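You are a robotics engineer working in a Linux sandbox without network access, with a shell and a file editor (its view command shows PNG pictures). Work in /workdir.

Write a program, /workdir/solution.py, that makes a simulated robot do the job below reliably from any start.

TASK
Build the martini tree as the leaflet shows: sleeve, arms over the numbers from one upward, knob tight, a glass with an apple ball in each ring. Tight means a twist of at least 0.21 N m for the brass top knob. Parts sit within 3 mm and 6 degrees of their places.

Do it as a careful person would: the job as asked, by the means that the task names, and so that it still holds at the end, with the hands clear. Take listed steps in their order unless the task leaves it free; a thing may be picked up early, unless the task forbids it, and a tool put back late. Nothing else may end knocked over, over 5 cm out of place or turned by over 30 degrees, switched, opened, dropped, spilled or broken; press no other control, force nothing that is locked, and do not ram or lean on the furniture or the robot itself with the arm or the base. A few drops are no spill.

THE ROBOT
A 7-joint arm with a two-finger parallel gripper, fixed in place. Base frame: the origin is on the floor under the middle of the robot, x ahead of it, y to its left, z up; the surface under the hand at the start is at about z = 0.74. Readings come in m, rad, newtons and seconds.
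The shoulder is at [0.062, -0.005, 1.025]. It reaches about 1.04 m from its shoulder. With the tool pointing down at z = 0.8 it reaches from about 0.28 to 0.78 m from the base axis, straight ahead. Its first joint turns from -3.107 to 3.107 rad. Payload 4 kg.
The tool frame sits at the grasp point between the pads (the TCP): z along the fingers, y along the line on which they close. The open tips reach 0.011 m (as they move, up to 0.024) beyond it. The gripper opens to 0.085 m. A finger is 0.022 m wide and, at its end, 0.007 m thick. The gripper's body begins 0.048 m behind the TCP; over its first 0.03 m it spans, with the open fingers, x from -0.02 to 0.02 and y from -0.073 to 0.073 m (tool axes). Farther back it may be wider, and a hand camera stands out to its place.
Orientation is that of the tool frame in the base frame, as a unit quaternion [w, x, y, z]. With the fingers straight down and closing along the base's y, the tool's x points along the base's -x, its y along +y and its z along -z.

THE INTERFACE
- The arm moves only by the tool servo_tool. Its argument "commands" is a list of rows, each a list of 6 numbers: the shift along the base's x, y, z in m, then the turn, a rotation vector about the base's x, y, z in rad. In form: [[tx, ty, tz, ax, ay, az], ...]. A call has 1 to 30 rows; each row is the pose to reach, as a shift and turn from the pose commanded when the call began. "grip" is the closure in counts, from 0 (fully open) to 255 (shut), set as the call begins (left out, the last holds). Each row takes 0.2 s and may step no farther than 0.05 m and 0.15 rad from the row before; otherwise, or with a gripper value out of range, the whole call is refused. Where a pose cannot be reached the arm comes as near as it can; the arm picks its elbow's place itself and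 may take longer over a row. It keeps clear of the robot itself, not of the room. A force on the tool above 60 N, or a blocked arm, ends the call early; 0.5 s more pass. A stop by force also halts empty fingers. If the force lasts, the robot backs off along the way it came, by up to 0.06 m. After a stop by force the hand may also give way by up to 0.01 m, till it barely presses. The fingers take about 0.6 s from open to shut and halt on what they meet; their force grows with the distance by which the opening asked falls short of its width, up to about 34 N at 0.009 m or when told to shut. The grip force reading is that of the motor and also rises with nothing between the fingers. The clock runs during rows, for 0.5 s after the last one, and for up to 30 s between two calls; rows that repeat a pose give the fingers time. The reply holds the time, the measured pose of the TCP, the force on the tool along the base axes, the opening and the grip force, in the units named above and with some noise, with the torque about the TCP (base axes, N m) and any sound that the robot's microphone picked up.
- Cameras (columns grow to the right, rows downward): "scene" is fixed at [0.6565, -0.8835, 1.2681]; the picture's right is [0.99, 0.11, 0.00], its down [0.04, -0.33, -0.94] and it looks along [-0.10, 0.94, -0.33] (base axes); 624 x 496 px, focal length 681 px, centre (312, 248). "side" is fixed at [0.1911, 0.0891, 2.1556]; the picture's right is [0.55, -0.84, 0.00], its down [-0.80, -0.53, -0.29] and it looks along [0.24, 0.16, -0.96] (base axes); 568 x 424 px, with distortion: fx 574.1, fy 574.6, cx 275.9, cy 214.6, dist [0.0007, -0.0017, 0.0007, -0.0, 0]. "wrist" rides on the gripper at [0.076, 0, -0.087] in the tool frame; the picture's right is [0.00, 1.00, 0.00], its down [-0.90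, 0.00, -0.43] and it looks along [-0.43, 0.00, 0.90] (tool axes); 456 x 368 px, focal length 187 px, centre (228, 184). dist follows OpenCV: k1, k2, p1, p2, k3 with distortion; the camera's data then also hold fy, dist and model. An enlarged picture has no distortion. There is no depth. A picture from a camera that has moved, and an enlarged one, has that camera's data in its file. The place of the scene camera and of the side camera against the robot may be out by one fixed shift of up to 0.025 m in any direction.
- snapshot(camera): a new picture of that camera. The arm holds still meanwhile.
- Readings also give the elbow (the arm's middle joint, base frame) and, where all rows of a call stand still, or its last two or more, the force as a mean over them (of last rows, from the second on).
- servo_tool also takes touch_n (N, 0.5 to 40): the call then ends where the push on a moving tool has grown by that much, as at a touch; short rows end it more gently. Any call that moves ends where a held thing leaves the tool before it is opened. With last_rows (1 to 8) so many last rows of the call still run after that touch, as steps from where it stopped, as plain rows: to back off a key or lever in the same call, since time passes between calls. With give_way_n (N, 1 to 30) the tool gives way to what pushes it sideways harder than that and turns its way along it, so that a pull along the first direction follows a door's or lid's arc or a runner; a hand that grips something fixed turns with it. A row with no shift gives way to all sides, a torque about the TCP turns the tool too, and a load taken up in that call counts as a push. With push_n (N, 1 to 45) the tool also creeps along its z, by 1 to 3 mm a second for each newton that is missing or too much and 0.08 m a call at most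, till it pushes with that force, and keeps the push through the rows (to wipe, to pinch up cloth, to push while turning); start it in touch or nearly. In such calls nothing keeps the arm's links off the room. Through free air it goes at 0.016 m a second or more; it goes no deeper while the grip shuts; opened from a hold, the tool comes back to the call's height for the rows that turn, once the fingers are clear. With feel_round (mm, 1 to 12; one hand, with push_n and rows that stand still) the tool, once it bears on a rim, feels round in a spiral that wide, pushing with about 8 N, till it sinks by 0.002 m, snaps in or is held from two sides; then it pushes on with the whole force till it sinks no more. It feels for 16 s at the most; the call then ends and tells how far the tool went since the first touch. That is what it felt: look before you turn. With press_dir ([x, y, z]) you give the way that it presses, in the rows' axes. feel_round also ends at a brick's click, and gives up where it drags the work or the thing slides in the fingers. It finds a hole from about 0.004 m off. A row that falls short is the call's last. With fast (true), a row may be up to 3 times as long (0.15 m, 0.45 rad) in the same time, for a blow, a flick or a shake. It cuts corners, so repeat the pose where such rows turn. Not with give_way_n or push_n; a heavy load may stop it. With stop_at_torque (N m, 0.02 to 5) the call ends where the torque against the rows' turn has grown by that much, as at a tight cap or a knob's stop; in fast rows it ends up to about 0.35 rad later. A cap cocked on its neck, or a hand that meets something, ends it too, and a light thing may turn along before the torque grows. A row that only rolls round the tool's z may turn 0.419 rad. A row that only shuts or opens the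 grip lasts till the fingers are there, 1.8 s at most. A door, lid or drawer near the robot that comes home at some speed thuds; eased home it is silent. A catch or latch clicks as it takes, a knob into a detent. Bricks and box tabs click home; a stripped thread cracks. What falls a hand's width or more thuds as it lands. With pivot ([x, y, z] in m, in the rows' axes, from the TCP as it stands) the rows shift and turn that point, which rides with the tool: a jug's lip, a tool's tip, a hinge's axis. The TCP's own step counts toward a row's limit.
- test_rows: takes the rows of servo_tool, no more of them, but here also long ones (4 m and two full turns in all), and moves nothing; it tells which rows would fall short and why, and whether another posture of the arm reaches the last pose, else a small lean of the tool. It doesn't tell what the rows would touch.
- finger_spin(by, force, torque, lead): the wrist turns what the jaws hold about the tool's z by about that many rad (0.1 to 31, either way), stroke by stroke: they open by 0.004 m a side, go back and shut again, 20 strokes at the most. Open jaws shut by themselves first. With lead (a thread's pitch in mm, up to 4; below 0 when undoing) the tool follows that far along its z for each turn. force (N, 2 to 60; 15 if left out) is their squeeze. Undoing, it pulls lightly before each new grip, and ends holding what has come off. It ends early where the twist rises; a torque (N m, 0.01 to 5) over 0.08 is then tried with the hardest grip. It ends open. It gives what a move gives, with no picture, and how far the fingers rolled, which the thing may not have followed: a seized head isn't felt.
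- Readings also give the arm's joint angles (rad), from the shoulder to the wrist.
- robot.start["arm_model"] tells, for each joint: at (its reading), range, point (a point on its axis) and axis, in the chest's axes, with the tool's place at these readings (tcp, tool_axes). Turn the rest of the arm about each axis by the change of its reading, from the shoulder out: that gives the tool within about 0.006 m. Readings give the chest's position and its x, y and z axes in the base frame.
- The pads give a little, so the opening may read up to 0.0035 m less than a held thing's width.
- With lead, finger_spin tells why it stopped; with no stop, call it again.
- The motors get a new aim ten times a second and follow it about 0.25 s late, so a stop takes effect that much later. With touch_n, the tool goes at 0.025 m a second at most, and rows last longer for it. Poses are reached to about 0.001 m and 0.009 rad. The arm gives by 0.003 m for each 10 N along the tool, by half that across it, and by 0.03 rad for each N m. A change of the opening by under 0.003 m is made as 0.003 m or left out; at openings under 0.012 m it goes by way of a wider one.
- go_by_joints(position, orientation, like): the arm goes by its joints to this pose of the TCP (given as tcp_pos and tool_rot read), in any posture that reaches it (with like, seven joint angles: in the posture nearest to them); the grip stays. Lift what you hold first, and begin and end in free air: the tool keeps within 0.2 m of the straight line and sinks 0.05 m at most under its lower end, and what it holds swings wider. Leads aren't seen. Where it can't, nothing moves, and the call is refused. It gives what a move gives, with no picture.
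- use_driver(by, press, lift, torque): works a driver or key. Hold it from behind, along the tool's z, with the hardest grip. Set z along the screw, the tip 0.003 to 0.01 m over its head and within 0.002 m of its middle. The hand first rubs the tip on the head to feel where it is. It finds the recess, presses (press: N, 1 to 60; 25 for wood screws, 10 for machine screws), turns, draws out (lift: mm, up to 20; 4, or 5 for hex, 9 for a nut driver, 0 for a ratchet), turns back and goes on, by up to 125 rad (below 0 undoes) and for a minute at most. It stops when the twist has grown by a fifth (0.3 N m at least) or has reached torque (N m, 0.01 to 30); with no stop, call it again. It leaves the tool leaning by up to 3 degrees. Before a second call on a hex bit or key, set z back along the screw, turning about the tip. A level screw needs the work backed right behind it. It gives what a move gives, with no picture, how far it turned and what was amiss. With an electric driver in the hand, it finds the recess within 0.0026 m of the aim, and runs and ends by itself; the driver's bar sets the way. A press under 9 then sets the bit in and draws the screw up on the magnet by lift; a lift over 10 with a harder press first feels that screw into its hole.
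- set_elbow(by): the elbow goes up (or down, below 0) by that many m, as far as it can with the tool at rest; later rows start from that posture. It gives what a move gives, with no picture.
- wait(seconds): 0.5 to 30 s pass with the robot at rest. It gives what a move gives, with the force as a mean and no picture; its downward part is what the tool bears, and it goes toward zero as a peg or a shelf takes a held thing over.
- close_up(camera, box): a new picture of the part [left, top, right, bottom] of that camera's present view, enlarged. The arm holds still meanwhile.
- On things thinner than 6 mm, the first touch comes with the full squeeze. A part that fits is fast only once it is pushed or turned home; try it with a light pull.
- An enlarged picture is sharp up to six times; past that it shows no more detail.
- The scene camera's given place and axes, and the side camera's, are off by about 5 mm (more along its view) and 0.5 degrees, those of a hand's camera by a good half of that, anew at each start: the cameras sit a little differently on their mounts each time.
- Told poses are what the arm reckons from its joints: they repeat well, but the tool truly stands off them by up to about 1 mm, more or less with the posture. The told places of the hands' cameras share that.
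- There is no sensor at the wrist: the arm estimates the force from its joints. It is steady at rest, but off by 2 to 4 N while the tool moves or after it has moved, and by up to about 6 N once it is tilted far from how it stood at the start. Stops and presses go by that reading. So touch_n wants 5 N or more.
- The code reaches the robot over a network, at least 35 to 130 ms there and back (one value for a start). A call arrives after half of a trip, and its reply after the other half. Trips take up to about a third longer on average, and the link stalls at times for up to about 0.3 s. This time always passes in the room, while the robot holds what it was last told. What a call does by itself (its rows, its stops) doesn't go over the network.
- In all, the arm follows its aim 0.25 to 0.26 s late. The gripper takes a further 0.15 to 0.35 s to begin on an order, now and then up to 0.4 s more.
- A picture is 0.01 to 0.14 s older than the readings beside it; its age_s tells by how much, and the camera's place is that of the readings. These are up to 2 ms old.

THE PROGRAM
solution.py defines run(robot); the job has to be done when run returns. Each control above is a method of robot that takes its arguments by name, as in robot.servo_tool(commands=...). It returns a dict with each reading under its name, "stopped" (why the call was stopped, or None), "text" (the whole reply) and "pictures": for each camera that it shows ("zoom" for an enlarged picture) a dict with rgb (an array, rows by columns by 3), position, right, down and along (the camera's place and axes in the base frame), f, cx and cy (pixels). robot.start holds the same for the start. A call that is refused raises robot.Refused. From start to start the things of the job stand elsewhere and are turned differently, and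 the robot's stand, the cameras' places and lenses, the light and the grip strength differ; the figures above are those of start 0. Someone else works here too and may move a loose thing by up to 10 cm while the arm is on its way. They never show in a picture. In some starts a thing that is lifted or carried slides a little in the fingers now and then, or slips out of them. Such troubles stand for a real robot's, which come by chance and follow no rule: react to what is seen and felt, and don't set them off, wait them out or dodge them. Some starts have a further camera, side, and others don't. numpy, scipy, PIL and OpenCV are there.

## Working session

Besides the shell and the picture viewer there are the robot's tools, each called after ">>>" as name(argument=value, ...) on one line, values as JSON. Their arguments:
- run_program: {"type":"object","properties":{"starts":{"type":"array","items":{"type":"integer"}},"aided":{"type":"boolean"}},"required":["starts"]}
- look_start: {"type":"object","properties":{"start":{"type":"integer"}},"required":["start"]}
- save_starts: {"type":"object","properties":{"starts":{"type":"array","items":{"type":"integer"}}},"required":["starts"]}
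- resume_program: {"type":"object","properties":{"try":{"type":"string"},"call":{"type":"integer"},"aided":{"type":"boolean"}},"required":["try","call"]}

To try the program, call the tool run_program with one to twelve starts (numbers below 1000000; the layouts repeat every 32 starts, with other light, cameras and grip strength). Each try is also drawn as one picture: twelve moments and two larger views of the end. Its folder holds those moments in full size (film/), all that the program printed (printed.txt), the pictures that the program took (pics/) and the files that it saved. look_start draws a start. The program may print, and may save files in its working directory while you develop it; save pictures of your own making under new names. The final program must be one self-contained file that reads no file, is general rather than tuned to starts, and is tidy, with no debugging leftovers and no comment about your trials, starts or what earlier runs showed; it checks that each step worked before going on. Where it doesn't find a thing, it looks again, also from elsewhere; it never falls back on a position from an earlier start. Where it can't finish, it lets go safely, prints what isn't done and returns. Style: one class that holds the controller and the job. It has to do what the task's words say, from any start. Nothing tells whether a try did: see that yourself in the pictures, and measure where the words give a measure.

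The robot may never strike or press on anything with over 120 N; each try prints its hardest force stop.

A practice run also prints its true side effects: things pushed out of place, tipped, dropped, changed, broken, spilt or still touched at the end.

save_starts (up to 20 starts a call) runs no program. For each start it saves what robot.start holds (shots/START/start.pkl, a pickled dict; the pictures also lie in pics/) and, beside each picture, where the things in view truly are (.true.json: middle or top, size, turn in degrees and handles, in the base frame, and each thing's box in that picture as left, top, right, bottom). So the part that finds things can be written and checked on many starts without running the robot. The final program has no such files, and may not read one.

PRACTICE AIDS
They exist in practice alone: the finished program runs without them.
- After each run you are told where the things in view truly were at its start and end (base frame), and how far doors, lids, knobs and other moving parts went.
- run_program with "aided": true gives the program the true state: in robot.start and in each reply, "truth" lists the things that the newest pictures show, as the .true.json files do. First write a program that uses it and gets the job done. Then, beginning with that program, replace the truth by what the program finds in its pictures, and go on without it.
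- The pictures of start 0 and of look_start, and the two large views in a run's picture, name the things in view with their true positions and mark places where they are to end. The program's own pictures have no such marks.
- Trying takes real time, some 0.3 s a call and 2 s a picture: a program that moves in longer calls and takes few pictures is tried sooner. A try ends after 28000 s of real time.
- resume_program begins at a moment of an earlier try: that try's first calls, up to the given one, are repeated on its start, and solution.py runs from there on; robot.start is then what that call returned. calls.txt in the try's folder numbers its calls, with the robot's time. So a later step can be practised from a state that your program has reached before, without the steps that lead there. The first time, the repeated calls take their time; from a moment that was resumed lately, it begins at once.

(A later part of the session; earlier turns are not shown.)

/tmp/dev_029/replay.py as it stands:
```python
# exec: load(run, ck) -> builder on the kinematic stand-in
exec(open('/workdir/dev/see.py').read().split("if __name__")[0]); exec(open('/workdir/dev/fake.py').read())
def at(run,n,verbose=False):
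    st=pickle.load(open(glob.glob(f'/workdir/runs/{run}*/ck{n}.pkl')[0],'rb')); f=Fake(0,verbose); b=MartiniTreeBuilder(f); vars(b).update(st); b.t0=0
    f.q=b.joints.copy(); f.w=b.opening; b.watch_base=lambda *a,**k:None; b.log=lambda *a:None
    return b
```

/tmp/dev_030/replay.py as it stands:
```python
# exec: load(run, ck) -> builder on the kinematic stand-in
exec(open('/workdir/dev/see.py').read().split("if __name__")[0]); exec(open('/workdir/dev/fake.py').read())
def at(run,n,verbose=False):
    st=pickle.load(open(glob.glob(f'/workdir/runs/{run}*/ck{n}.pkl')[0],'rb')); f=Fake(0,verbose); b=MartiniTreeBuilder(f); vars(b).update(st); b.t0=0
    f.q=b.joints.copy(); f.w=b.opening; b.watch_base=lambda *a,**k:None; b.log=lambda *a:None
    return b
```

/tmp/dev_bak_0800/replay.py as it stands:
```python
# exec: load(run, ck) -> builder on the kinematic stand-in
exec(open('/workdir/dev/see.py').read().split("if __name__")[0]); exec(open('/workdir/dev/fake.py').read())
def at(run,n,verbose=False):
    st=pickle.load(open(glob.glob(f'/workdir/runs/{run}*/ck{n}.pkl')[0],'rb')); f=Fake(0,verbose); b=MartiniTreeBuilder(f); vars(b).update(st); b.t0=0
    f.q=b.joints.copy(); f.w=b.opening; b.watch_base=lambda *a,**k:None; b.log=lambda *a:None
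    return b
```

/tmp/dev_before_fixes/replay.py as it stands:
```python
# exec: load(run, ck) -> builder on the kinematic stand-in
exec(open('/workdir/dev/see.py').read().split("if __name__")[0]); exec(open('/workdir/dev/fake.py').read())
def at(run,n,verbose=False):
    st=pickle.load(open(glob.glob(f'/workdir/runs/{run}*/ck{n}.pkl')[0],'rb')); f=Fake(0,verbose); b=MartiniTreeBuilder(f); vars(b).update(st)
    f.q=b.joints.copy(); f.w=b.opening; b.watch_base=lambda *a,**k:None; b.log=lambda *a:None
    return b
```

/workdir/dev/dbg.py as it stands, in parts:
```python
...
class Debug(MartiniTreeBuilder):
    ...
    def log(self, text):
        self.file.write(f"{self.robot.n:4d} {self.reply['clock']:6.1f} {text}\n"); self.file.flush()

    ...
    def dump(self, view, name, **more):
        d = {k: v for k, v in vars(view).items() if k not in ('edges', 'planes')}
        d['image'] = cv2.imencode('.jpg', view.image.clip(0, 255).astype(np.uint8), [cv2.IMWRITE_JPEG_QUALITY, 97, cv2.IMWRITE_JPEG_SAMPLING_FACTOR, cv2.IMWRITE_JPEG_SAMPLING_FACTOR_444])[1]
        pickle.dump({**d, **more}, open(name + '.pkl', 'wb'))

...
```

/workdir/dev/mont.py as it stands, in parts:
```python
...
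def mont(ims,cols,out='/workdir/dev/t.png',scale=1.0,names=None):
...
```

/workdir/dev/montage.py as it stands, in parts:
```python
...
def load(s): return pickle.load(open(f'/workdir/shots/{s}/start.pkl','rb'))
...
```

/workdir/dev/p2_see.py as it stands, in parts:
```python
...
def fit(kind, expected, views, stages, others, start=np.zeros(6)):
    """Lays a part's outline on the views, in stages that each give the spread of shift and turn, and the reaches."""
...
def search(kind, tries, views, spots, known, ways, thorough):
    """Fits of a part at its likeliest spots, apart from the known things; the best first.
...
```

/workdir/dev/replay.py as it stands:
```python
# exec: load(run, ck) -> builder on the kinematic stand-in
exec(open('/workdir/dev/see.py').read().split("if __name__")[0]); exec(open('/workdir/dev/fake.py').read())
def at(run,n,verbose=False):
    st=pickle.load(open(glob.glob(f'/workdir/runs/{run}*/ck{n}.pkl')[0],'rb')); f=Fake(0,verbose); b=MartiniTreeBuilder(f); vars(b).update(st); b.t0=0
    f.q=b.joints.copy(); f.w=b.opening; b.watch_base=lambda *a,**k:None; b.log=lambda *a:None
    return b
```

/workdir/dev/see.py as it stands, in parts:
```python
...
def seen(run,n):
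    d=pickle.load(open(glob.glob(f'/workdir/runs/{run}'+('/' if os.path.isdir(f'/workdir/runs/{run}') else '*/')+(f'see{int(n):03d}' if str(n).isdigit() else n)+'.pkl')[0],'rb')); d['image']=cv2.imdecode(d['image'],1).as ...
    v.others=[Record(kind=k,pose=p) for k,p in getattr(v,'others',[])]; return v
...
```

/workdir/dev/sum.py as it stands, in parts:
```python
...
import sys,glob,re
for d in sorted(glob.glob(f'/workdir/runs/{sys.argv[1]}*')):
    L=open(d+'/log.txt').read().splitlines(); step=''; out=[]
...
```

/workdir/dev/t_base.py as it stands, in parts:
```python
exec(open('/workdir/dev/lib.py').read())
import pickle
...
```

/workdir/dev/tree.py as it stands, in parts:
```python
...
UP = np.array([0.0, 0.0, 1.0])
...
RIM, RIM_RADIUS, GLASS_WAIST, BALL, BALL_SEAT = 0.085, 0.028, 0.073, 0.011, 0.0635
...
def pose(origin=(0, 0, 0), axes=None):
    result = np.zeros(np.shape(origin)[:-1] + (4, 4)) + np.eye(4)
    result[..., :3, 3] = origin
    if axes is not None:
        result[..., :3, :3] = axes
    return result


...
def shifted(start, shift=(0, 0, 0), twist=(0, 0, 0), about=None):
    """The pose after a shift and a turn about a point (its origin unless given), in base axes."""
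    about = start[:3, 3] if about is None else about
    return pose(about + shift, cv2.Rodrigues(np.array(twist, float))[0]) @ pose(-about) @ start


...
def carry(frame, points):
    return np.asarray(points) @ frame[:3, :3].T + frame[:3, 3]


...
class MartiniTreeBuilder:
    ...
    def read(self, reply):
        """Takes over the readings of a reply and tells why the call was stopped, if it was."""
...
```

```bash
cd /workdir && export OMP_NUM_THREADS=1 && cat > dev/ends.py <<'E'
# ends.py PREFIX : the two large end views of each try, cropped, in one picture
exec(open('/workdir/dev/lib.py').read())
ims=[]
for d in sorted(glob.glob(f'/workdir/runs/{sys.argv[1]}*')):
    im=cv2.imread(sorted(glob.glob(d+'/film/*.png'))[-1]); 
    cv2.putText(im,d.split('start')[-1],(4,26),0,0.9,(0,0,255),2); ims.append(im)
print(ims[0].shape)
mont(ims,4)
E
python dev/ends.py 043; dev/lg 043_start52 520 660 150 | grep -v "^5[5-9][0-9] .* sv\|^60[0-9] .* sv"
```

```text
(400, 640, 3)
 520 936.2 sv [0. 0. 0. 0. 0. 0.] {'grip': 51} -> p[620.6 160.8 777.8] F[-0.9 -1.5 -3.4] w68.0/0
 521 937.4 sv [ -0.3 -28.1 63.9 2.2 -2.9 -2.2] {} -> p[620.5 132.1 841.7] F[ 0.4 -2.2 -2. ] w68.0/0
 522 939.4 SEE 104 glass 0.55 d[-5. -0.3 1.2] r[ 0. -0. 1.9] at[616.4 81.8 758.7] tilt 83.8
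 522 939.4 CHECKPOINT ck522 STEP glass 4 
 522 939.4 PICK glass at [614.9 131.5 764.1] cost 1.0 lean 48 
 527 945.7 sv [0. 0. 0. 0. 0. 0.] {'grip': 51} -> p[614.9 172.5 859.5] F[-0.1 0.9 0.9] w68.0/0
 530 946.5 SEE 105 glass 0.64 d[-1.7 -2. -0.5] r[ 0.1 0. -0.2] at[614.6 79.8 758.1] tilt 83.8
 531 946.5 sv [ -1.6 -1.6 -55.7 -3. -4.7 -7.3] {'touch_n': 8} -> p[613.4 171.2 803.5] F[ 1.4 0. -1.4] w68.0/0
 533 950.0 SEE 106 glass 0.82 d[-0.2 0.3 -0. ] r[0.2 0. 0. ] at[614.3 80.1 757.9] tilt 83.6
 534 950.0 sv [ -0.3 0.1 -24.8 4. 1.1 1.3] {'touch_n': 8} -> p[612.7 171.3 778.9] F[ 0. -1. 0.] w68.0/0
 535 952.3 sv [0. 0. 0. 0. 0. 0.] {'grip': 110} -> p[612.7 171.4 779.1] F[ 0.1 -1. 0.2] w55.4/26
 536 954.2 sv [-0.3 0.1 80. -3.5 -2.4 -2.6] {} -> p[612.4 171.5 859. ] F[ 0.2 -0.6 -1. ] w55.4/26
 537 956.4 SEE 107 glass(held) 0.87 d[ 0.3 -0.5 0.2] r[-0. 0. -0.2] at[614.1 79.7 838. ] tilt 83.6
 537 956.4 CHECKPOINT ck537 STEP glass 4 held glass
 541 963.0 SEE 108 glass(held) 0.63 d[-1.3 0.6 -2.2] r[1.1 0.7 0. ] at[450.1 427.9 965.5] tilt 1.0
 542 963.0 SEE 109 arm 0.88 d[-1.8 0.9 0.2] r[ 0.1 -0.1 0.1] at[317.6 492.5 934.8] tilt 0.0
 543 963.0 sv [-52.3 92. 2.5 -16.1 -9. 2.3] {'touch_n': 8} -> p[ 405.1 509. 1063.3] F[ 1.4 -1.9 -4.3] w55.4/26
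 544 969.0 sv [ -0.1 0.2 -20.9 0.5 0.1 0.7] {'touch_n': 6} -> p[ 404.7 509.5 1042.1] F[-1.6 -1.2 -3.3] w55.4/26
 545 970.7 sv [ 0.1 0. -18.8 0.5 0.1 0.7] {'touch_n': 5} -> p[ 404.2 510.2 1035.2] F[-1.6 -0.9 -2.8] w55.4/26 STOP row 6: 
 546 972.4 sv [ 0.2 -1.2 7.6 0.2 -0.9 0.5] {'touch_n': 6} -> p[ 404.6 507.8 1043.4] F[-0.3 -0.9 -3. ] w55.4/27
 547 973.5 sv [ -0. 0.4 -19.2 -0.1 -0.2 -2.2] {'touch_n': 5} -> p[ 405.1 508.6 1035.3] F[ 0.1 -1.6 -3.1] w55.4/26 STOP row 6: 
 548 975.3 sv [ 0.8 1. 7.5 0.5 0.8 -6.8] {'touch_n': 6} -> p[ 405.9 508.9 1042.9] F[ 0.5 -1. -4.6] w55.4/26
 549 976.5 sv [ -0. 0.2 -19. -2.5 -0.3 1. ] {'touch_n': 5} -> p[ 405.4 509.8 1035.3] F[ 0.4 -1.1 -2.9] w55.4/26 STOP row 5: 
 550 978.2 sv [-1.4 0.5 7.5 -7.5 -1.5 1.1] {'touch_n': 6} -> p[ 404.2 510.1 1042.9] F[-0.2 0. -4.9] w55.4/26
 551 979.3 sv [ -0.1 0.1 -19. 2.7 -0.5 1.2] {'touch_n': 5} -> p[ 404. 510.3 1035.2] F[ 0.7 -0.9 -3.1] w55.4/26 STOP row 6: 
 552 981.1 sv [ 1.1 -2.1 7.6 7.9 -3.3 3.6] {'touch_n': 6} -> p[ 405.6 507.3 1042.3] F[ 1.9 -0.3 -4.6] w55.4/26
 553 982.2 sv [ -0.1 0.3 -18.9 -2.4 0.2 -1.2] {'touch_n': 5} -> p[ 404.7 507.6 1035.4] F[ 0.6 -2.2 -1.3] w55.4/26 STOP row 5: 
 554 983.8 sv [ 1.1 3.3 7.4 -8. 0.6 -4. ] {'touch_n': 6} -> p[ 406.3 511.3 1042.2] F[-1.1 -2.6 -2.9] w55.4/26
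 555 984.9 sv [ -0.2 -0.1 -18.8 0.3 0.9 1.1] {'touch_n': 5} -> p[ 405.9 511.4 1035.2] F[-0.6 -0.2 -1.2] w55.4/26 STOP row 6: 
 556 986.7 sv [-2.6 -2.3 7.6 1.1 2.8 3.6] {'touch_n': 6} -> p[ 403.5 508.2 1042.6] F[ 0. 1.3 -2.7] w55.4/26
 557 987.9 sv [ -0.1 0.3 -18.9 0.8 -1.7 -1.5] {'touch_n': 5} -> p[ 403.6 508.9 1035.5] F[-0.8 -0.2 -3.2] w55.4/26 STOP row 6: 
 558 989.7 sv [ 3. -0.2 7.3 2.8 -5.7 -4.9] {'touch_n': 6} -> p[ 406. 508.9 1042.3] F[ 0.8 -0.7 -5. ] w55.4/26
 559 990.8 sv [ 0.2 -0.1 -18.8 0.5 0.7 1.5] {'touch_n': 5} -> p[ 405.9 509.1 1035.3] F[-0.1 -1.1 -4.6] w55.4/26 STOP row 5: 
 559 992.5 MISHAP the glass does not go in
 561 993.6 sv [-1.1 0.5 28.5 -2. 4.7 4.9] {'touch_n': 8} -> p[ 404.8 509.5 1063.8] F[ 0.7 -1.8 -3.8] w55.4/26
 561 995.5 CHECKPOINT ck561 STEP glass 4 held glass
 566 999.5 SEE 110 glass(held) 0.57 d[ 0.8 0.9 -1.4] r[ 1.6 -1.1 -0. ] at[450.8 430. 966.4] tilt 1.9
 567 999.5 SEE 111 arm 0.88 d[-0.1 -0.2 0. ] r[ 0. -0. 0.1] at[317.5 492.3 934.8] tilt 0.1
 568 999.5 sv [-50.5 90.9 1.6 -27.8 18.6 -1.1] {'touch_n': 8} -> p[ 404.7 510.3 1065.3] F[ 1.7 -1.9 -2.2] w55.4/26
 569 1005.5 sv [ 0.1 -0.1 -21. 0.4 1.4 -0.7] {'touch_n': 6} -> p[ 405. 509.6 1044.7] F[-2.2 -1.2 -4.3] w55.4/26
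 570 1007.1 sv [ -0. 0.1 -19.1 0.2 -0.3 1.1] {'touch_n': 5} -> p[ 404.4 510. 1035.2] F[-1.5 -1.8 -3.2] w55.4/26 STOP row 6: 
 571 1008.9 sv [-0. -0.6 9.2 1.7 -1.7 1.3] {'touch_n': 6} -> p[ 405.1 509.7 1044.2] F[-0.5 -0.6 -4.3] w55.4/26
 572 1010.1 sv [ -0.2 -0.1 -19. 0.2 -0.3 1.1] {'touch_n': 5} -> p[ 404.5 509.5 1035. ] F[ 1.2 -1.3 -4.6] w55.4/26 STOP row 7: 
 573 1012.1 sv [ 1.4 0.5 9.4 -6.3 0.9 2. ] {'touch_n': 6} -> p[ 405.8 509.8 1044.2] F[ 0.7 -1.5 -3.5] w55.4/26
 574 1013.2 sv [ 0. 0.1 -18.9 0.6 -0. -1.8] {'touch_n': 5} -> p[ 405.7 510.4 1035.3] F[-2. -1.3 -1.6] w55.4/26 STOP row 6: 
 575 1015.0 sv [-1.8 0.2 9.1 2. -0.2 -6. ] {'touch_n': 6} -> p[ 404.7 509.7 1044.5] F[-0.8 -1.1 -3.7] w55.4/26
 576 1016.2 sv [ -0.2 0.3 -19. 0.5 0.1 1.2] {'touch_n': 5} -> p[ 404.5 510.1 1035.1] F[-0.3 -0.2 -2.4] w55.4/26 STOP row 6: 
 577 1018.1 sv [ 0.6 -1.6 9.3 3.3 -0.5 3.2] {'touch_n': 6} -> p[ 405.4 508.6 1044. ] F[-0.3 -1.3 -3. ] w55.4/26
 578 1019.3 sv [ -0.1 -0. -18.9 0.5 0.1 1.2] {'touch_n': 5} -> p[ 404.5 509.6 1035. ] F[-1.3 -1.6 -2.9] w55.4/26 STOP row 6: 
 579 1021.1 sv [ 1.2 1.6 9.4 -0.2 0.3 -0.6] {'touch_n': 6} -> p[ 405.4 510.4 1044.6] F[-0.2 -0.7 -2.3] w55.4/26
 580 1022.3 sv [ 0.1 0.2 -19.1 -0.1 0.1 -0.2] {'touch_n': 5} -> p[ 406. 510.7 1035.6] F[-0.3 0.2 -2.3] w55.4/26 STOP row 6: 
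 581 1024.2 sv [-2.8 -1.2 8.8 -0.2 0.3 -0.6] {'touch_n': 6} -> p[ 403. 509.1 1043.9] F[-1.3 -1.2 -4.6] w55.4/26
 582 1025.3 sv [ 0.1 0.1 -18.9 -0.1 0.1 -0.2] {'touch_n': 5} -> p[ 403.3 509.6 1035.2] F[ 0.3 -1.6 -2.7] w55.4/26 STOP row 6: 
 583 1027.1 sv [ 3.2 -0.6 9.2 -1.5 0.2 2.6] {'touch_n': 6} -> p[ 406.3 508.5 1044.1] F[-0.8 -1.4 -3.4] w55.4/26
 584 1028.3 sv [ 0.1 0.2 -18.9 -0.4 0.1 0.8] {'touch_n': 5} -> p[ 406.3 509.1 1035.5] F[-1.2 -0.7 -1.6] w55.4/26 STOP row 6: 
 584 1030.2 MISHAP the glass does not go in
 586 1031.3 sv [-1.4 0.8 29.9 0.5 -0.1 1. ] {'touch_n': 8} -> p[ 405. 509.3 1065.4] F[ 0.8 -0.8 -4.2] w55.4/26
 586 1033.3 CHECKPOINT ck586 STEP glass 4 held glass
 591 1037.3 SEE 112 glass(held) 0.55 d[ 0.2 -0.6 1.6] r[ 1. -0.7 0. ] at[451.1 429.5 969.4] tilt 1.4
 592 1037.3 SEE 113 arm 0.89 d[ 0.2 -0. 0. ] r[ 0. -0. 0.] at[317.7 492.3 934.8] tilt 0.1
 593 1037.3 sv [-51. 90.4 -1.5 -18.6 14.7 2.5] {'touch_n': 8} -> p[ 405.3 511.5 1063.7] F[ 0.8 -0.9 -2.4] w55.4/26
 594 1043.1 sv [ 0. -0.1 -20.9 0.4 -0.4 -0. ] {'touch_n': 6} -> p[ 405. 511.1 1042.8] F[-1.4 -3.3 -3.1] w55.4/26
 595 1044.8 sv [ 0.1 0.1 -19. 0.4 -0.4 -0. ] {'touch_n': 5} -> p[ 404.6 511.4 1034.9] F[-0.5 -2.5 -1. ] w55.4/26 STOP row 6: 
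 596 1046.5 sv [ 0.3 -0.6 8. 1.3 -1.3 -0.1] {'touch_n': 6} -> p[ 405.7 510.4 1042.4] F[ 0.1 -0.8 -3.2] w55.4/26
 597 1047.6 sv [ -0.2 0.1 -18.9 0.4 -0.4 -0. ] {'touch_n': 5} -> p[ 405.1 511.4 1035. ] F[-0.7 -1.5 -2. ] w55.4/26 STOP row 6: 
 598 1049.4 sv [ 1.3 0. 7.9 1.6 -4.5 -0.2] {'touch_n': 6} -> p[ 406.8 509.5 1042.6] F[-0.4 -0.6 -3.4] w55.4/26
 599 1050.5 sv [ -0.1 0.6 -18.9 -0.6 1.7 0. ] {'touch_n': 5} -> p[ 406. 511. 1035.5] F[ 0.4 -2.5 -3.4] w55.4/26 STOP row 6: 
 600 1052.3 sv [-1.5 1.1 7.4 -5.8 8. -0.1] {'touch_n': 6} -> p[ 405.2 511.5 1042.6] F[-0.4 -2. -4. ] w55.4/26
 601 1053.4 sv [ -0.2 0.2 -18.9 1.3 -0.3 0.3] {'touch_n': 5} -> p[ 404.2 512.7 1034.7] F[ 0.3 -1.8 -3.9] w55.4/26 STOP row 6: 
 602 1055.2 sv [ 1.4 -2.8 8.2 3.8 -0.7 -0.4] {'touch_n': 6} -> p[ 406.6 509.1 1042.9] F[ 0.1 -1.5 -4.9] w55.4/26
 603 1056.4 sv [ -0.3 0.3 -19. -1.4 -0.9 -0. ] {'touch_n': 5} -> p[ 405.5 509.3 1035.7] F[-0.6 -0.3 -3.1] w55.4/26 STOP row 5: 
 604 1058.1 sv [ 0.8 3.3 7.2 -3.9 -1.3 0.3] {'touch_n': 6} -> p[ 406.7 511.9 1042.3] F[-0.5 -2.2 -3.8] w55.4/26
 605 1059.2 sv [ -0.1 0.2 -18.8 1.8 -0.6 0.1] {'touch_n': 5} -> p[ 406.2 512.3 1035.4] F[ 0. -1.4 -2.1] w55.4/26 STOP row 5: 
 606 1060.8 sv [-2.5 -1.4 7.5 6.1 -2. 0.5] {'touch_n': 6} -> p[ 404.2 510.4 1042.6] F[-0.3 -0.6 -1.7] w55.4/26
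 607 1062.0 sv [ -0.1 0.2 -18.9 -1. -1.2 -0.2] {'touch_n': 5} -> p[ 404.7 510.9 1034.7] F[ 0. -1.1 -1.7] w55.4/27 STOP row 6: 
 608 1063.8 sv [ 2.3 -0.4 8.2 -2.6 -4.2 0.8] {'touch_n': 6} -> p[ 406.2 509.7 1043.1] F[-0.2 -1.9 -2.8] w55.4/26
 609 1065.0 sv [ 0.3 0.2 -19.1 -1.4 1.3 0.4] {'touch_n': 5} -> p[ 405.8 511.2 1035.4] F[-0.1 -0.6 -1.7] w55.4/26 STOP row 6: 
 609 1066.8 MISHAP the glass does not go in
 611 1067.8 sv [-1.8 1.4 28.2 -3.5 4.5 -1.8] {'touch_n': 8} -> p[ 404.3 511.7 1063.8] F[ 0.8 -1.2 -3.4] w55.4/26
 611 1069.8 CHECKPOINT ck611 STEP glass 4 held glass
 613 1071.7 go_by_joints REFUSED it found no way there; nothing moved from [0.59, 0.65, -0.05, 0.79, -0.74, 1.61, 1.36] like [0.59, 0.8, 0.0, 1.49, 0.
 617 1085.5 SEE 114 glass(held) 0.59 d[-1.5 -3.4 -0.1] r[-0.7 -0.2 0. ] at[628.5 108.3 799.7] tilt 0.6
 618 1085.5 sv [ 1.8 2.4 -60.6 9.8 2.1 -2. ] {'touch_n': 6} -> p[624.9 120.4 835.2] F[-0.7 -2.6 2.1] w55.4/26
 619 1089.0 sv [0. 0. 0. 0. 0. 0.] {'grip': 51} -> p[625. 120.4 835.4] F[-0.6 -2.6 2.5] w68.0/0
 620 1090.2 sv [-26.9 40.6 49.8 -0.4 -1.7 2.3] {} -> p[598.2 161.2 885.1] F[-0.4 -0.3 1.6] w68.0/0
 621 1092.2 SEE 115 glass 0.14 NOT THERE d[0. 0. 0.] r[0. 0. 0.] at[630.3 110.8 739. ] tilt 0.1
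 621 1092.2 SEE 116 glass 0.17 NOT THERE d[0. 0. 0.] r[0. 0. 0.] at[630.3 110.8 739. ] tilt 0.1
 621 1092.2 MISHAP the glass is not where it was let go
 623 1093.9 sv [-0. 0.2 -0.1 0. 0. 0. ] {'touch_n': 20} -> p[598.1 161.8 885.2] F[-1. -1.3 1.4] w68.0/0
 623 1094.9 CHECKPOINT ck623 STEP glass 4 
 636 1122.0 SEE 117 base 0.91 d[ 0.1 -0.2 -0. ] r[ 0. 0. -0.] at[320. 491.1 739.5] tilt 0.0
 636 1122.0 SEE 118 arm 0.56 d[ 0.3 -0. 0. ] r[ 0. -0. 0.6] at[319.9 491. 823.3] tilt 0.3
 636 1122.0 SEE 119 arm 0.61 d[-0.1 0.4 -0. ] r[ 0. -0. -0.2] at[319.8 490.5 850.9] tilt 0.4
 636 1122.0 SEE 120 arm 0.63 d[-0.7 0.3 -0. ] r[0. 0. 0.2] at[320.4 491. 879.2] tilt 0.3
 636 1122.0 SEE 121 arm 0.53 d[0.1 0.3 0. ] r[-0. -0. -0.5] at[319.4 491. 907. ] tilt 0.1
 636 1122.0 SEE 122 arm 0.77 d[ 1.2 -0.5 0. ] r[ 0. -0.1 -0.2] at[319. 491.5 934.8] tilt 0.1
 636 1122.0 SEE 123 glass 0.69 d[-0.1 0.5 1.1] r[ 0.8 -0.4 -0. ] at[320.8 577.1 759.1] tilt 0.7
 636 1122.0 SEE 124 glass 0.70 d[-0.1 0.2 0.6] r[ 0.2 0.2 -0. ] at[240.2 516.8 785.6] tilt 0.9
 636 1122.0 SEE 125 glass 0.64 d[-0.8 0. 1. ] r[0.7 0.5 0. ] at[268.7 424. 814.7] tilt 0.9
 636 1122.0 SEE 126 glass 0.70 d[-0.2 0.5 1.4] r[ 1.1 -0.3 0.1] at[369.5 422.7 842.2] tilt 0.7
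```

View /workdir/runs/043_start52/film.png

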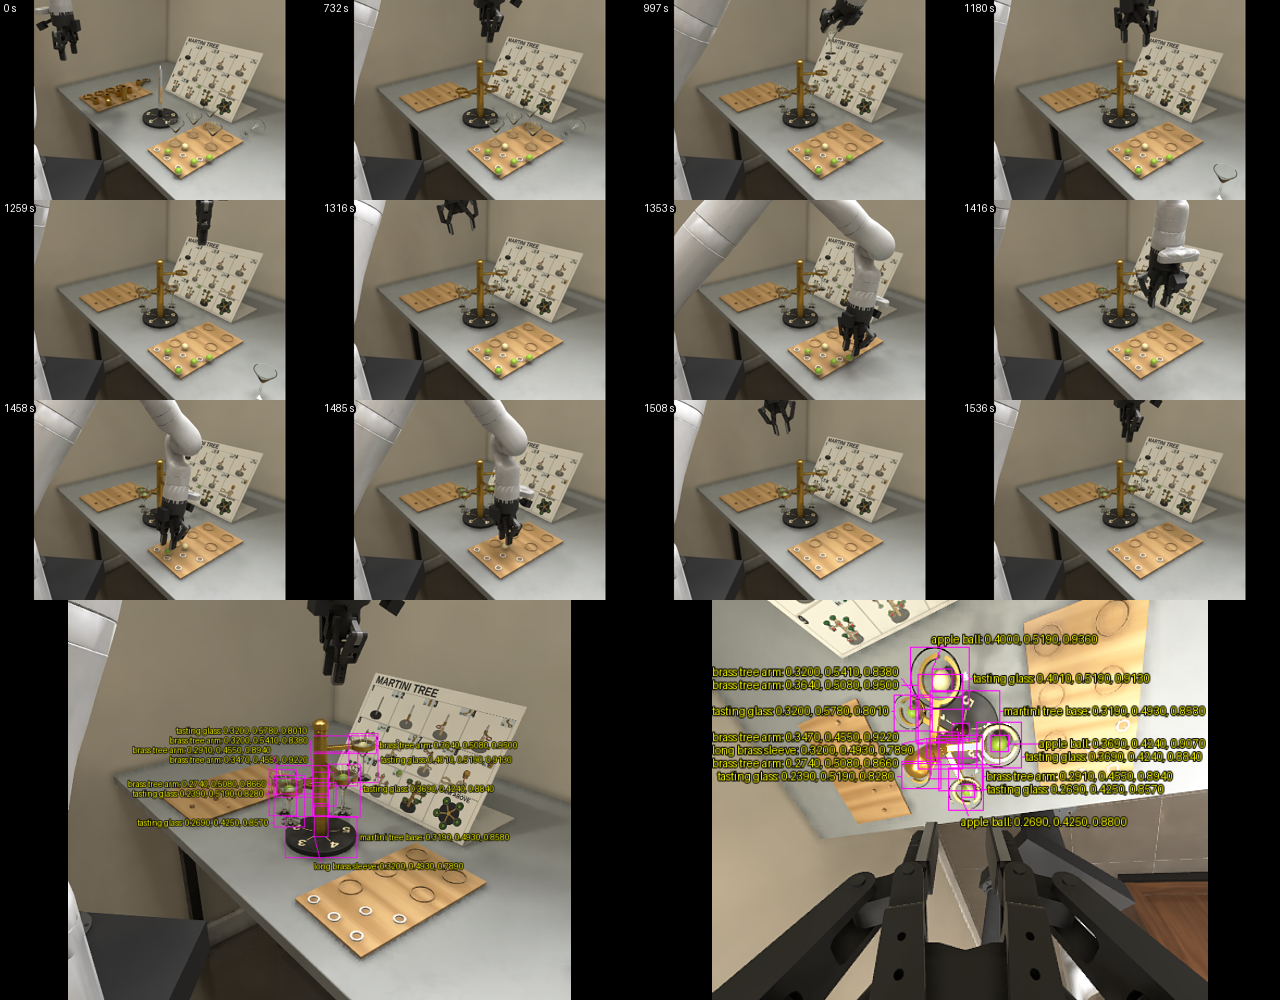

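```bash
cd /workdir && export OMP_NUM_THREADS=1 && grep -h "glass(held)" runs/043_start79/log.txt | tail -8 | cut -c1-130; grep -h "glass(held)" runs/043_start60/log.txt | cut -c1-130; python dev/see.py 043_start52 107 108 110 112 114 116
```

```text
 583 1053.4 SEE 111 glass(held) 0.76  d[-0.4  1.9  0.9] r[-1.3 -0.9  0.1] at[724.5 352.3 819.2] tilt 2.0
 591 1068.0 SEE 112 glass(held) 0.75  d[ 0.4  0.3 -0.1] r[-0.3  0.   0. ] at[369.9 497.  967.5] tilt 0.2
 615 1100.9 SEE 114 glass(held) 0.54  d[-0.3 -2.6 -1.5] r[ 0.3 -1.7 -0.2] at[368.7 496.7 966.9] tilt 1.7
 639 1134.3 SEE 116 glass(held) 0.62  d[ 1.5 -0.9  1.7] r[-3.2 -1.9 -0.1] at[362.6 506.8 968.9] tilt 3.8
 664 1169.9 SEE 118 glass(held) 0.65  d[-0.1 -0.   1.3] r[-1.4 -1.   0. ] at[582.3  -0.6 800.9] tilt 1.7
 682 1193.1 SEE 122 glass(held) 0.68  d[ 1.4  1.9 -0. ] r[-0.5  0.6  0.1] at[581.6   2.7 819.3] tilt 0.9
 689 1203.4 SEE 123 glass(held) 0.59  d[ 1.   0.7 -1.8] r[ 0.8 -1.5 -0. ] at[359.6 512.4 965.9] tilt 1.8
 695 1214.4 SEE 125 glass(held) 0.68  d[0.  0.3 0.2] r[0.2 0.1 0. ] at[417.8 551.5 881.8] tilt 0.2
 543  978.5 SEE 86 glass(held) 0.69  d[-0.3  2.4  0.1] r[-0.7  0.4  0. ] at[592.2 117.6 826.3] tilt 1.0
 550  988.4 SEE 87 glass(held) 0.73  d[1.8 1.5 0.1] r[-0.2 -0.1  0. ] at[438.2 229.9 854.1] tilt 0.2
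 556  999.3 SEE 89 glass(held) 0.74  d[ 0.3  0.2 -0.2] r[ 0.1 -0.3 -0. ] at[456.2 299.  768.6] tilt 0.4
 576 1024.1 SEE 94 glass(held) 0.67  d[-1.4  1.8  0.3] r[-1.1 -1.2  0. ] at[716.  111.3 826.3] tilt 1.6
 582 1031.3 SEE 95 glass(held) 0.65  d[0.1 0.  0.4] r[ 0.2 -0.3 -0. ] at[487.4 184.6 882.9] tilt 0.4
 588 1041.8 SEE 97 glass(held) 0.63  d[0.1 0.3 0. ] r[ 0.  0. -0.] at[528.2 228.9 797. ] tilt 0.2
 609 1065.1 SEE 102 glass(held) 0.63  d[-2.1 -0.3 -0.6] r[-1.9 -0.8 -0.2] at[652.2 175.4 826.3] tilt 1.0
 615 1072.4 SEE 103 glass(held) 0.64  d[-0.1 -1.4  0.4] r[-3.  -1.4  0.1] at[563.4 241.9 910.6] tilt 3.5
 621 1083.1 SEE 105 glass(held) 0.62  d[-0.3 -0.2  0. ] r[-0.2  0.  -0. ] at[615.7 275.1 824.4] tilt 0.3
 640 1104.3 SEE 109 glass(held) 0.67  d[-0.7  1.6  0.4] r[-1.8  0.2 -0.1] at[712.9 235.1 826.6] tilt 1.8
 645 1110.9 SEE 110 glass(held) 0.67  d[ 1.4  0.8 -0.1] r[0.1 0.  0. ] at[579.6 310.4 938.1] tilt 0.1
 661 1134.1 SEE 112 glass(held) 0.73  d[ 0.7 -1.9  0.4] r[-1.9 -1.3  0. ] at[600.6 370.5 852.8] tilt 2.1
 680 1156.9 SEE 116 glass(held) 0.83  d[-1.1  1.9  0.5] r[-1.1 -0.8 -0. ] at[854.2 233.8 818.1] tilt 1.7
 686 1169.9 SEE 117 glass(held) 0.73  d[-1.5  0.6 -3.3] r[0.8 1.7 0. ] at[413.1 431.3 964. ] tilt 1.8
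 692 1181.9 SEE 119 glass(held) 0.70  d[-0.2  0.5 -0.1] r[-0.   0.1 -0. ] at[500.5 387.2 881.5] tilt 0.3
```

View /workdir/dev/t.png

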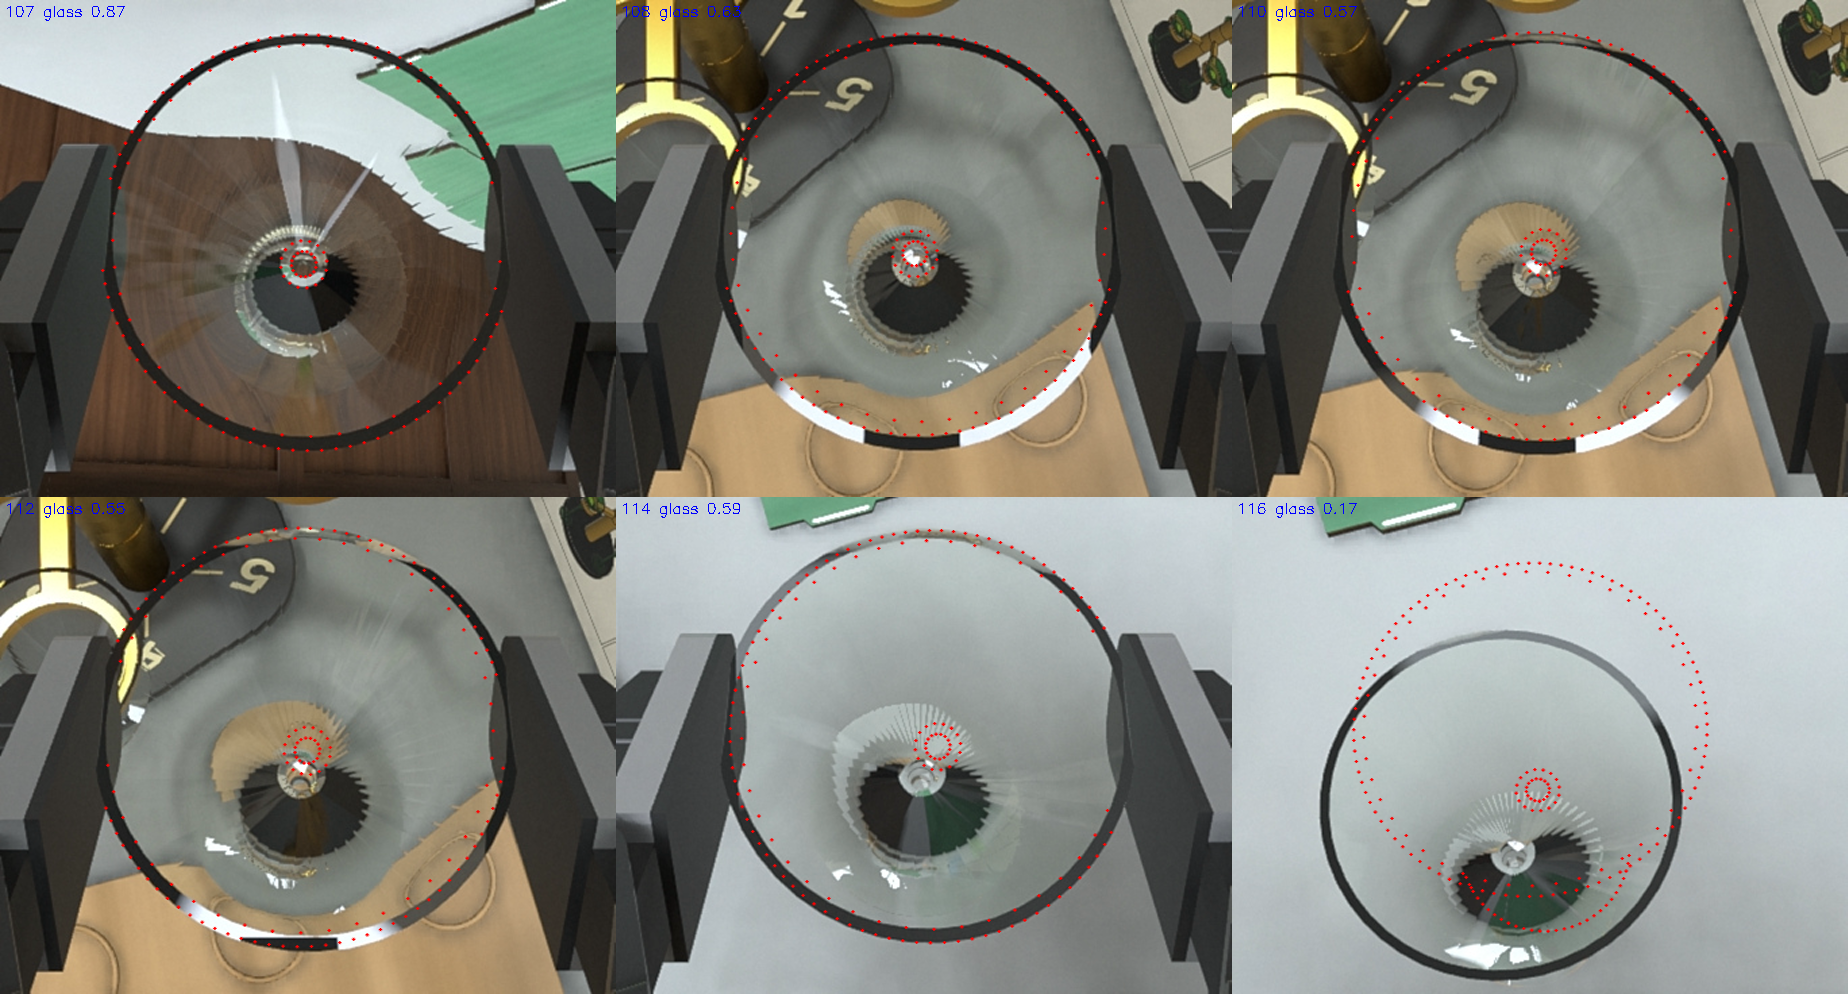

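```bash
cd /workdir && export OMP_NUM_THREADS=1 && cat > dev/t_g.py <<'E'
# brute-force reference fits of held glasses
exec(open('/workdir/dev/replay.py').read())
import re,time
out={}
runs=sorted(glob.glob('/workdir/runs/04[23]_*'))[int(sys.argv[1])::2]
rng=np.random.default_rng(0)
for run in runs:
    name=os.path.basename(run)
    for l in open(run+'/log.txt'):
        m=re.search(r'SEE (\d+) glass\(held\) (\S+) ',l)
        if not m: continue
        v=seen(name,m[1]); spread=np.array([0.004]*3+[0.1,0.1,0.08]); narrow=(spread,(0.001,0.0007))
        best=fit('glass',v.after,[v],[narrow],v.others); s0=best.score
        for it in range(60):
            R=v.camera[:3,:3]
            if it%2: g=shifted(best.pose,R@(rng.normal(0,1,3)*(0.001,0.001,0.002)),(0,0,0))
            else: g=shifted(best.pose,(0,0,0),best.pose[:3,:2]@rng.normal(0,0.06,2),carry(best.pose,RIM*UP))
            f=fit('glass',g,[v],[narrow],v.others)
            if f.score>best.score: best=f
        out[name,int(m[1])]=(v.after,s0,best.pose,best.score)
pickle.dump(out,open(f'/workdir/dev/gref{sys.argv[1]}.pkl','wb'))
E
(time python dev/t_g.py 0) 2>&1 | grep real & (time python dev/t_g.py 1) 2>&1 | grep real; wait
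cat > dev/t_a.py <<'E'
exec(open('/workdir/dev/replay.py').read())
ref={}; [ref.update(pickle.load(open(f'/workdir/dev/gref{i}.pkl','rb'))) for i in (0,1)]
rows=[]
for k,(a,s0,b,s1) in ref.items():
    rows.append((norm((a[:3,3]-b[:3,3])@b[:3,:2])*1000,abs((a[:3,3]-b[:3,3])@b[:3,2])*1000,s0,s1,k))
rows.sort(reverse=True); r=np.array([x[:4] for x in rows]); print(len(r),np.percentile(r,[10,50,75,90,97],axis=0).round(2).tolist())
for x in rows[:25]: print(np.round(x[:4],2).tolist(),x[4])
E
python dev/t_a.py
```

```text
real	2m47.884s
real	3m11.586s
318 [[0.01, 0.0, 0.62, 0.64], [0.13, 0.03, 0.7, 0.72], [0.62, 0.18, 0.76, 0.78], [1.2, 0.43, 0.81, 0.83], [2.02, 2.55, 0.86, 0.87]]
[27.25, 1.15, 0.56, 0.72] ('043_start52', 114)
[11.37, 3.25, 0.52, 0.82] ('043_start52', 112)
[8.43, 4.78, 0.55, 0.81] ('043_start52', 110)
[4.48, 0.87, 0.61, 0.65] ('043_start39', 98)
[4.26, 0.96, 0.74, 0.78] ('043_start54', 116)
[3.65, 1.47, 0.62, 0.67] ('043_start79', 116)
[3.01, 3.98, 0.61, 0.81] ('043_start52', 108)
[2.28, 2.76, 0.74, 0.87] ('043_start57', 13)
[2.09, 0.62, 0.55, 0.56] ('043_start79', 114)
[2.06, 0.46, 0.84, 0.86] ('042_start38', 109)
[1.97, 3.93, 0.69, 0.82] ('043_start54', 119)
[1.85, 0.03, 0.77, 0.8] ('043_start52', 102)
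[1.79, 2.48, 0.66, 0.81] ('042_start42', 77)
[1.66, 0.64, 0.68, 0.71] ('043_start58', 88)
[1.63, 0.33, 0.83, 0.84] ('043_start39', 78)
[1.63, 0.34, 0.82, 0.84] ('042_start38', 110)
[1.61, 0.35, 0.79, 0.84] ('042_start38', 112)
[1.53, 3.34, 0.69, 0.8] ('043_start60', 119)
[1.53, 0.27, 0.79, 0.81] ('042_start42', 113)
[1.5, 0.29, 0.73, 0.74] ('042_start43', 127)
[1.47, 0.29, 0.78, 0.84] ('043_start61', 74)
[1.33, 3.3, 0.74, 0.85] ('043_start60', 117)
[1.3, 3.0, 0.69, 0.83] ('043_start54', 117)
[1.3, 0.4, 0.78, 0.8] ('042_start44', 123)
[1.28, 0.42, 0.63, 0.65] ('042_start42', 88)
```

```bash
cd /workdir && export OMP_NUM_THREADS=1 && dev/lg 043_start79 575 612 140 | cut -c1-140 | head -34; dev/lg 043_start79 682 700 140 | cut -c1-140;  python dev/see.py 043_start79 111 112 113 114 116 123
```

```text
 576 1043.3 SEE 109 glass 0.84 d[-0.3 -1.7 -0.3] r[-0.5 0.6 0. ] at[724.2 351.9 739.1] tilt 0.3
 577 1043.3 sv [ -0. -0.5 -55.3 -12.6 7.8 1.6] {'touch_n': 8} -> p[721.6 353.4 862.1] F[ 1.4 -0.2 1.4] w68.3/0
 579 1046.9 SEE 110 glass 0.77 d[ 0.1 -0.1 0.1] r[ 0.1 0. -0. ] at[724.2 351.9 739.2] tilt 0.3
 580 1046.9 sv [ 0.1 -0.2 -24.9 1.2 1.1 0.9] {'touch_n': 8} -> p[721.7 353.4 836.9] F[ 1.3 -1.1 1.3] w68.3/0
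 581 1049.2 sv [0. 0. 0. 0. 0. 0.] {'grip': 110} -> p[721.8 353.3 837.3] F[ 1.2 -0.2 1.1] w55.6/26
 582 1051.2 sv [ 0. -0. 79.7 -0.3 -1.6 -2. ] {} -> p[721.6 353.8 916.4] F[ 1.4 0.1 -0.3] w55.6/26
 583 1053.4 SEE 111 glass(held) 0.76 d[-0.4 1.9 0.9] r[-1.3 -0.9 0.1] at[724.5 352.3 819.2] tilt 2.0
 583 1053.4 CHECKPOINT ck583 STEP glass 4 held glass
 591 1068.0 SEE 112 glass(held) 0.75 d[ 0.4 0.3 -0.1] r[-0.3 0. 0. ] at[369.9 497. 967.5] tilt 0.2
 592 1068.0 SEE 113 arm 0.88 d[ 0.5 -0.6 0.3] r[ 0.1 -0. 0.1] at[391.8 470.2 934.7] tilt 0.1
 593 1068.0 sv [47.5 53.9 0.3 4.2 -1.1 1.8] {'touch_n': 8} -> p[ 415.7 548.4 1065.7] F[1.2 0.1 1.5] w55.6/26
 594 1072.8 sv [ 0.1 0. -21.2 -1. 0.8 -1.6] {'touch_n': 6} -> p[ 416. 549.2 1043.8] F[ 3. -0.6 -0.3] w55.6/26
 595 1074.4 sv [ 0. -0.2 -18.9 -0. -0.1 -1.1] {'touch_n': 5} -> p[ 415.9 549. 1039. ] F[ 0.6 -0.7 1.4] w55.6/26 STOP row 5: 
 596 1076.1 sv [ 0.4 -1.2 5. -0.1 -0.3 -3.7] {'touch_n': 6} -> p[ 416.9 547.7 1044.3] F[2.6 0. 0.7] w55.6/26
 597 1077.1 sv [ -0.2 0. -19.1 -0.4 0.2 1.6] {'touch_n': 5} -> p[ 416.7 547.9 1039.2] F[-0.2 0.2 1.6] w55.6/26 STOP row 4: 
 598 1078.6 sv [-0.1 1.5 4.8 -1.4 0.7 5.3] {'touch_n': 6} -> p[ 416.2 549.1 1043.1] F[ 1.5 -0.4 1. ] w55.6/26
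 599 1079.6 sv [ 0.1 0.1 -18.7 0. -0.1 -0.9] {'touch_n': 5} -> p[ 416.8 549.3 1038.5] F[ 3. -0.1 1.2] w55.3/25 STOP row 5: 
 600 1081.4 sv [-1.8 -1.2 5.5 -0.9 1.6 -3.6] {'touch_n': 6} -> p[ 414.6 548. 1044.1] F[ 1.6 0.1 -0.1] w55.3/25
 601 1082.6 sv [ 0.1 0. -19. -0.3 0.5 -1.1] {'touch_n': 5} -> p[ 415.3 548.9 1038.5] F[ 1.6 0.6 -0.7] w55.3/25 STOP row 5: 
 602 1084.2 sv [ 2.1 -1. 5.5 0.4 1.5 5.5] {'touch_n': 6} -> p[ 416.5 546.6 1043.5] F[ 2.6 1.2 -1. ] w55.3/25
 603 1085.3 sv [ 0.3 0.4 -18.8 0.4 -2.6 -1.1] {'touch_n': 5} -> p[ 417.4 547. 1038.7] F[ 1.9 -0.3 1.3] w55.3/25 STOP row 4: 
 604 1086.7 sv [-1.8 3. 5.4 1.2 -8.6 -1.7] {'touch_n': 6} -> p[ 415.5 550.1 1043.7] F[ 1.5 -0.4 0.3] w55.3/24
 605 1087.8 sv [ 0. -0. -18.9 0. 1.3 -1. ] {'touch_n': 5} -> p[ 415.6 550.4 1038. ] F[1.2 0.7 2.1] w55.3/24 STOP row 5: 
 606 1089.5 sv [-0.1 -3.5 6. 0.1 4.2 -3.3] {'touch_n': 6} -> p[ 415. 546.7 1044.1] F[-0.5 0. 0. ] w55.3/25
 607 1090.6 sv [ 0.2 0.1 -19. 0.4 1.3 1.7] {'touch_n': 5} -> p[ 415.7 547.3 1038.9] F[ 1.5 -0.6 1.6] w55.3/25 STOP row 5: 
 608 1092.3 sv [2.1 2.1 5.1 1.5 4.2 5.8] {'touch_n': 6} -> p[ 417.2 548.6 1043.6] F[ 1.8 0.4 -0.8] w55.3/25
 609 1093.3 sv [ 0.2 0.2 -18.9 0.4 -1.3 -0.4] {'touch_n': 5} -> p[ 417.3 548.7 1038.4] F[ 2.4 -1.2 1.6] w55.3/25 STOP row 5: 
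 609 1094.9 MISHAP the glass does not go in
 611 1096.0 sv [-1.3 -0.2 26.6 1.6 -4.1 -3.1] {'touch_n': 8} -> p[ 416.5 548.3 1064.9] F[1.5 0.2 0. ] w55.3/25
 611 1097.9 CHECKPOINT ck611 STEP glass 4 held glass
 682 1193.1 SEE 122 glass(held) 0.68 d[ 1.4 1.9 -0. ] r[-0.5 0.6 0.1] at[581.6 2.7 819.3] tilt 0.9
 682 1193.1 CHECKPOINT ck682 STEP glass 4 held glass
 689 1203.4 SEE 123 glass(held) 0.59 d[ 1. 0.7 -1.8] r[ 0.8 -1.5 -0. ] at[359.6 512.4 965.9] tilt 1.8
 690 1203.4 SEE 124 arm 0.88 d[-0.1 -0.1 0. ] r[ 0. 0. -0.] at[391.8 469.9 934.9] tilt 0.1
 691 1203.4 sv [ 60.7 40. 2.3 -14. 27.9 1.5] {'touch_n': 8} -> p[ 416.5 547.9 1068.3] F[ 1.6 -0.3 -0.3] w54.7/24
 692 1207.9 sv [ -0.1 0.4 -21. 0.1 0.3 0.5] {'touch_n': 6} -> p[ 416.3 548.8 1047.9] F[ 0.6 -0.5 0.1] w54.7/24
 693 1209.6 sv [ -0.1 0.1 -19.2 0.1 0.3 0.5] {'touch_n': 5} -> p[ 416.4 548.9 1028.6] F[ 3. -0.7 0.1] w54.7/23
 694 1211.8 sv [ -0.1 0.1 -46.1 0.1 0.3 0.5] {'touch_n': 5} -> p[416.4 549.2 981.8] F[ 0.8 0. -0.7] w54.7/23
 695 1214.4 SEE 125 glass(held) 0.68 d[0. 0.3 0.2] r[0.2 0.1 0. ] at[417.8 551.5 881.8] tilt 0.2
 696 1214.4 sv [ -0.2 -0.2 -12.1 -2.8 -1.8 0.4] {'touch_n': 5} -> p[414.9 548.8 970.5] F[-0.1 -2.3 0.5] w54.7/23
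 697 1216.4 sv [0. 0. 0. 0. 0. 0.] {'grip': 51} -> p[416.1 549. 970.4] F[ 1. -1. 0.8] w68.3/0
 698 1217.8 sv [-10.7 -7.7 69.2 -0. 1.8 0.2] {} -> p[ 405.3 541.4 1039.5] F[ 1.4 -1.6 -0.9] w68.3/0
 699 1219.8 SEE 126 glass 0.77 d[-0.3 -0.2 -0.3] r[-0.1 -0.1 0. ] at[417.3 550.7 869.8] tilt 0.2
 699 1219.8 CHECKPOINT ck699 STEP ball 0 
```

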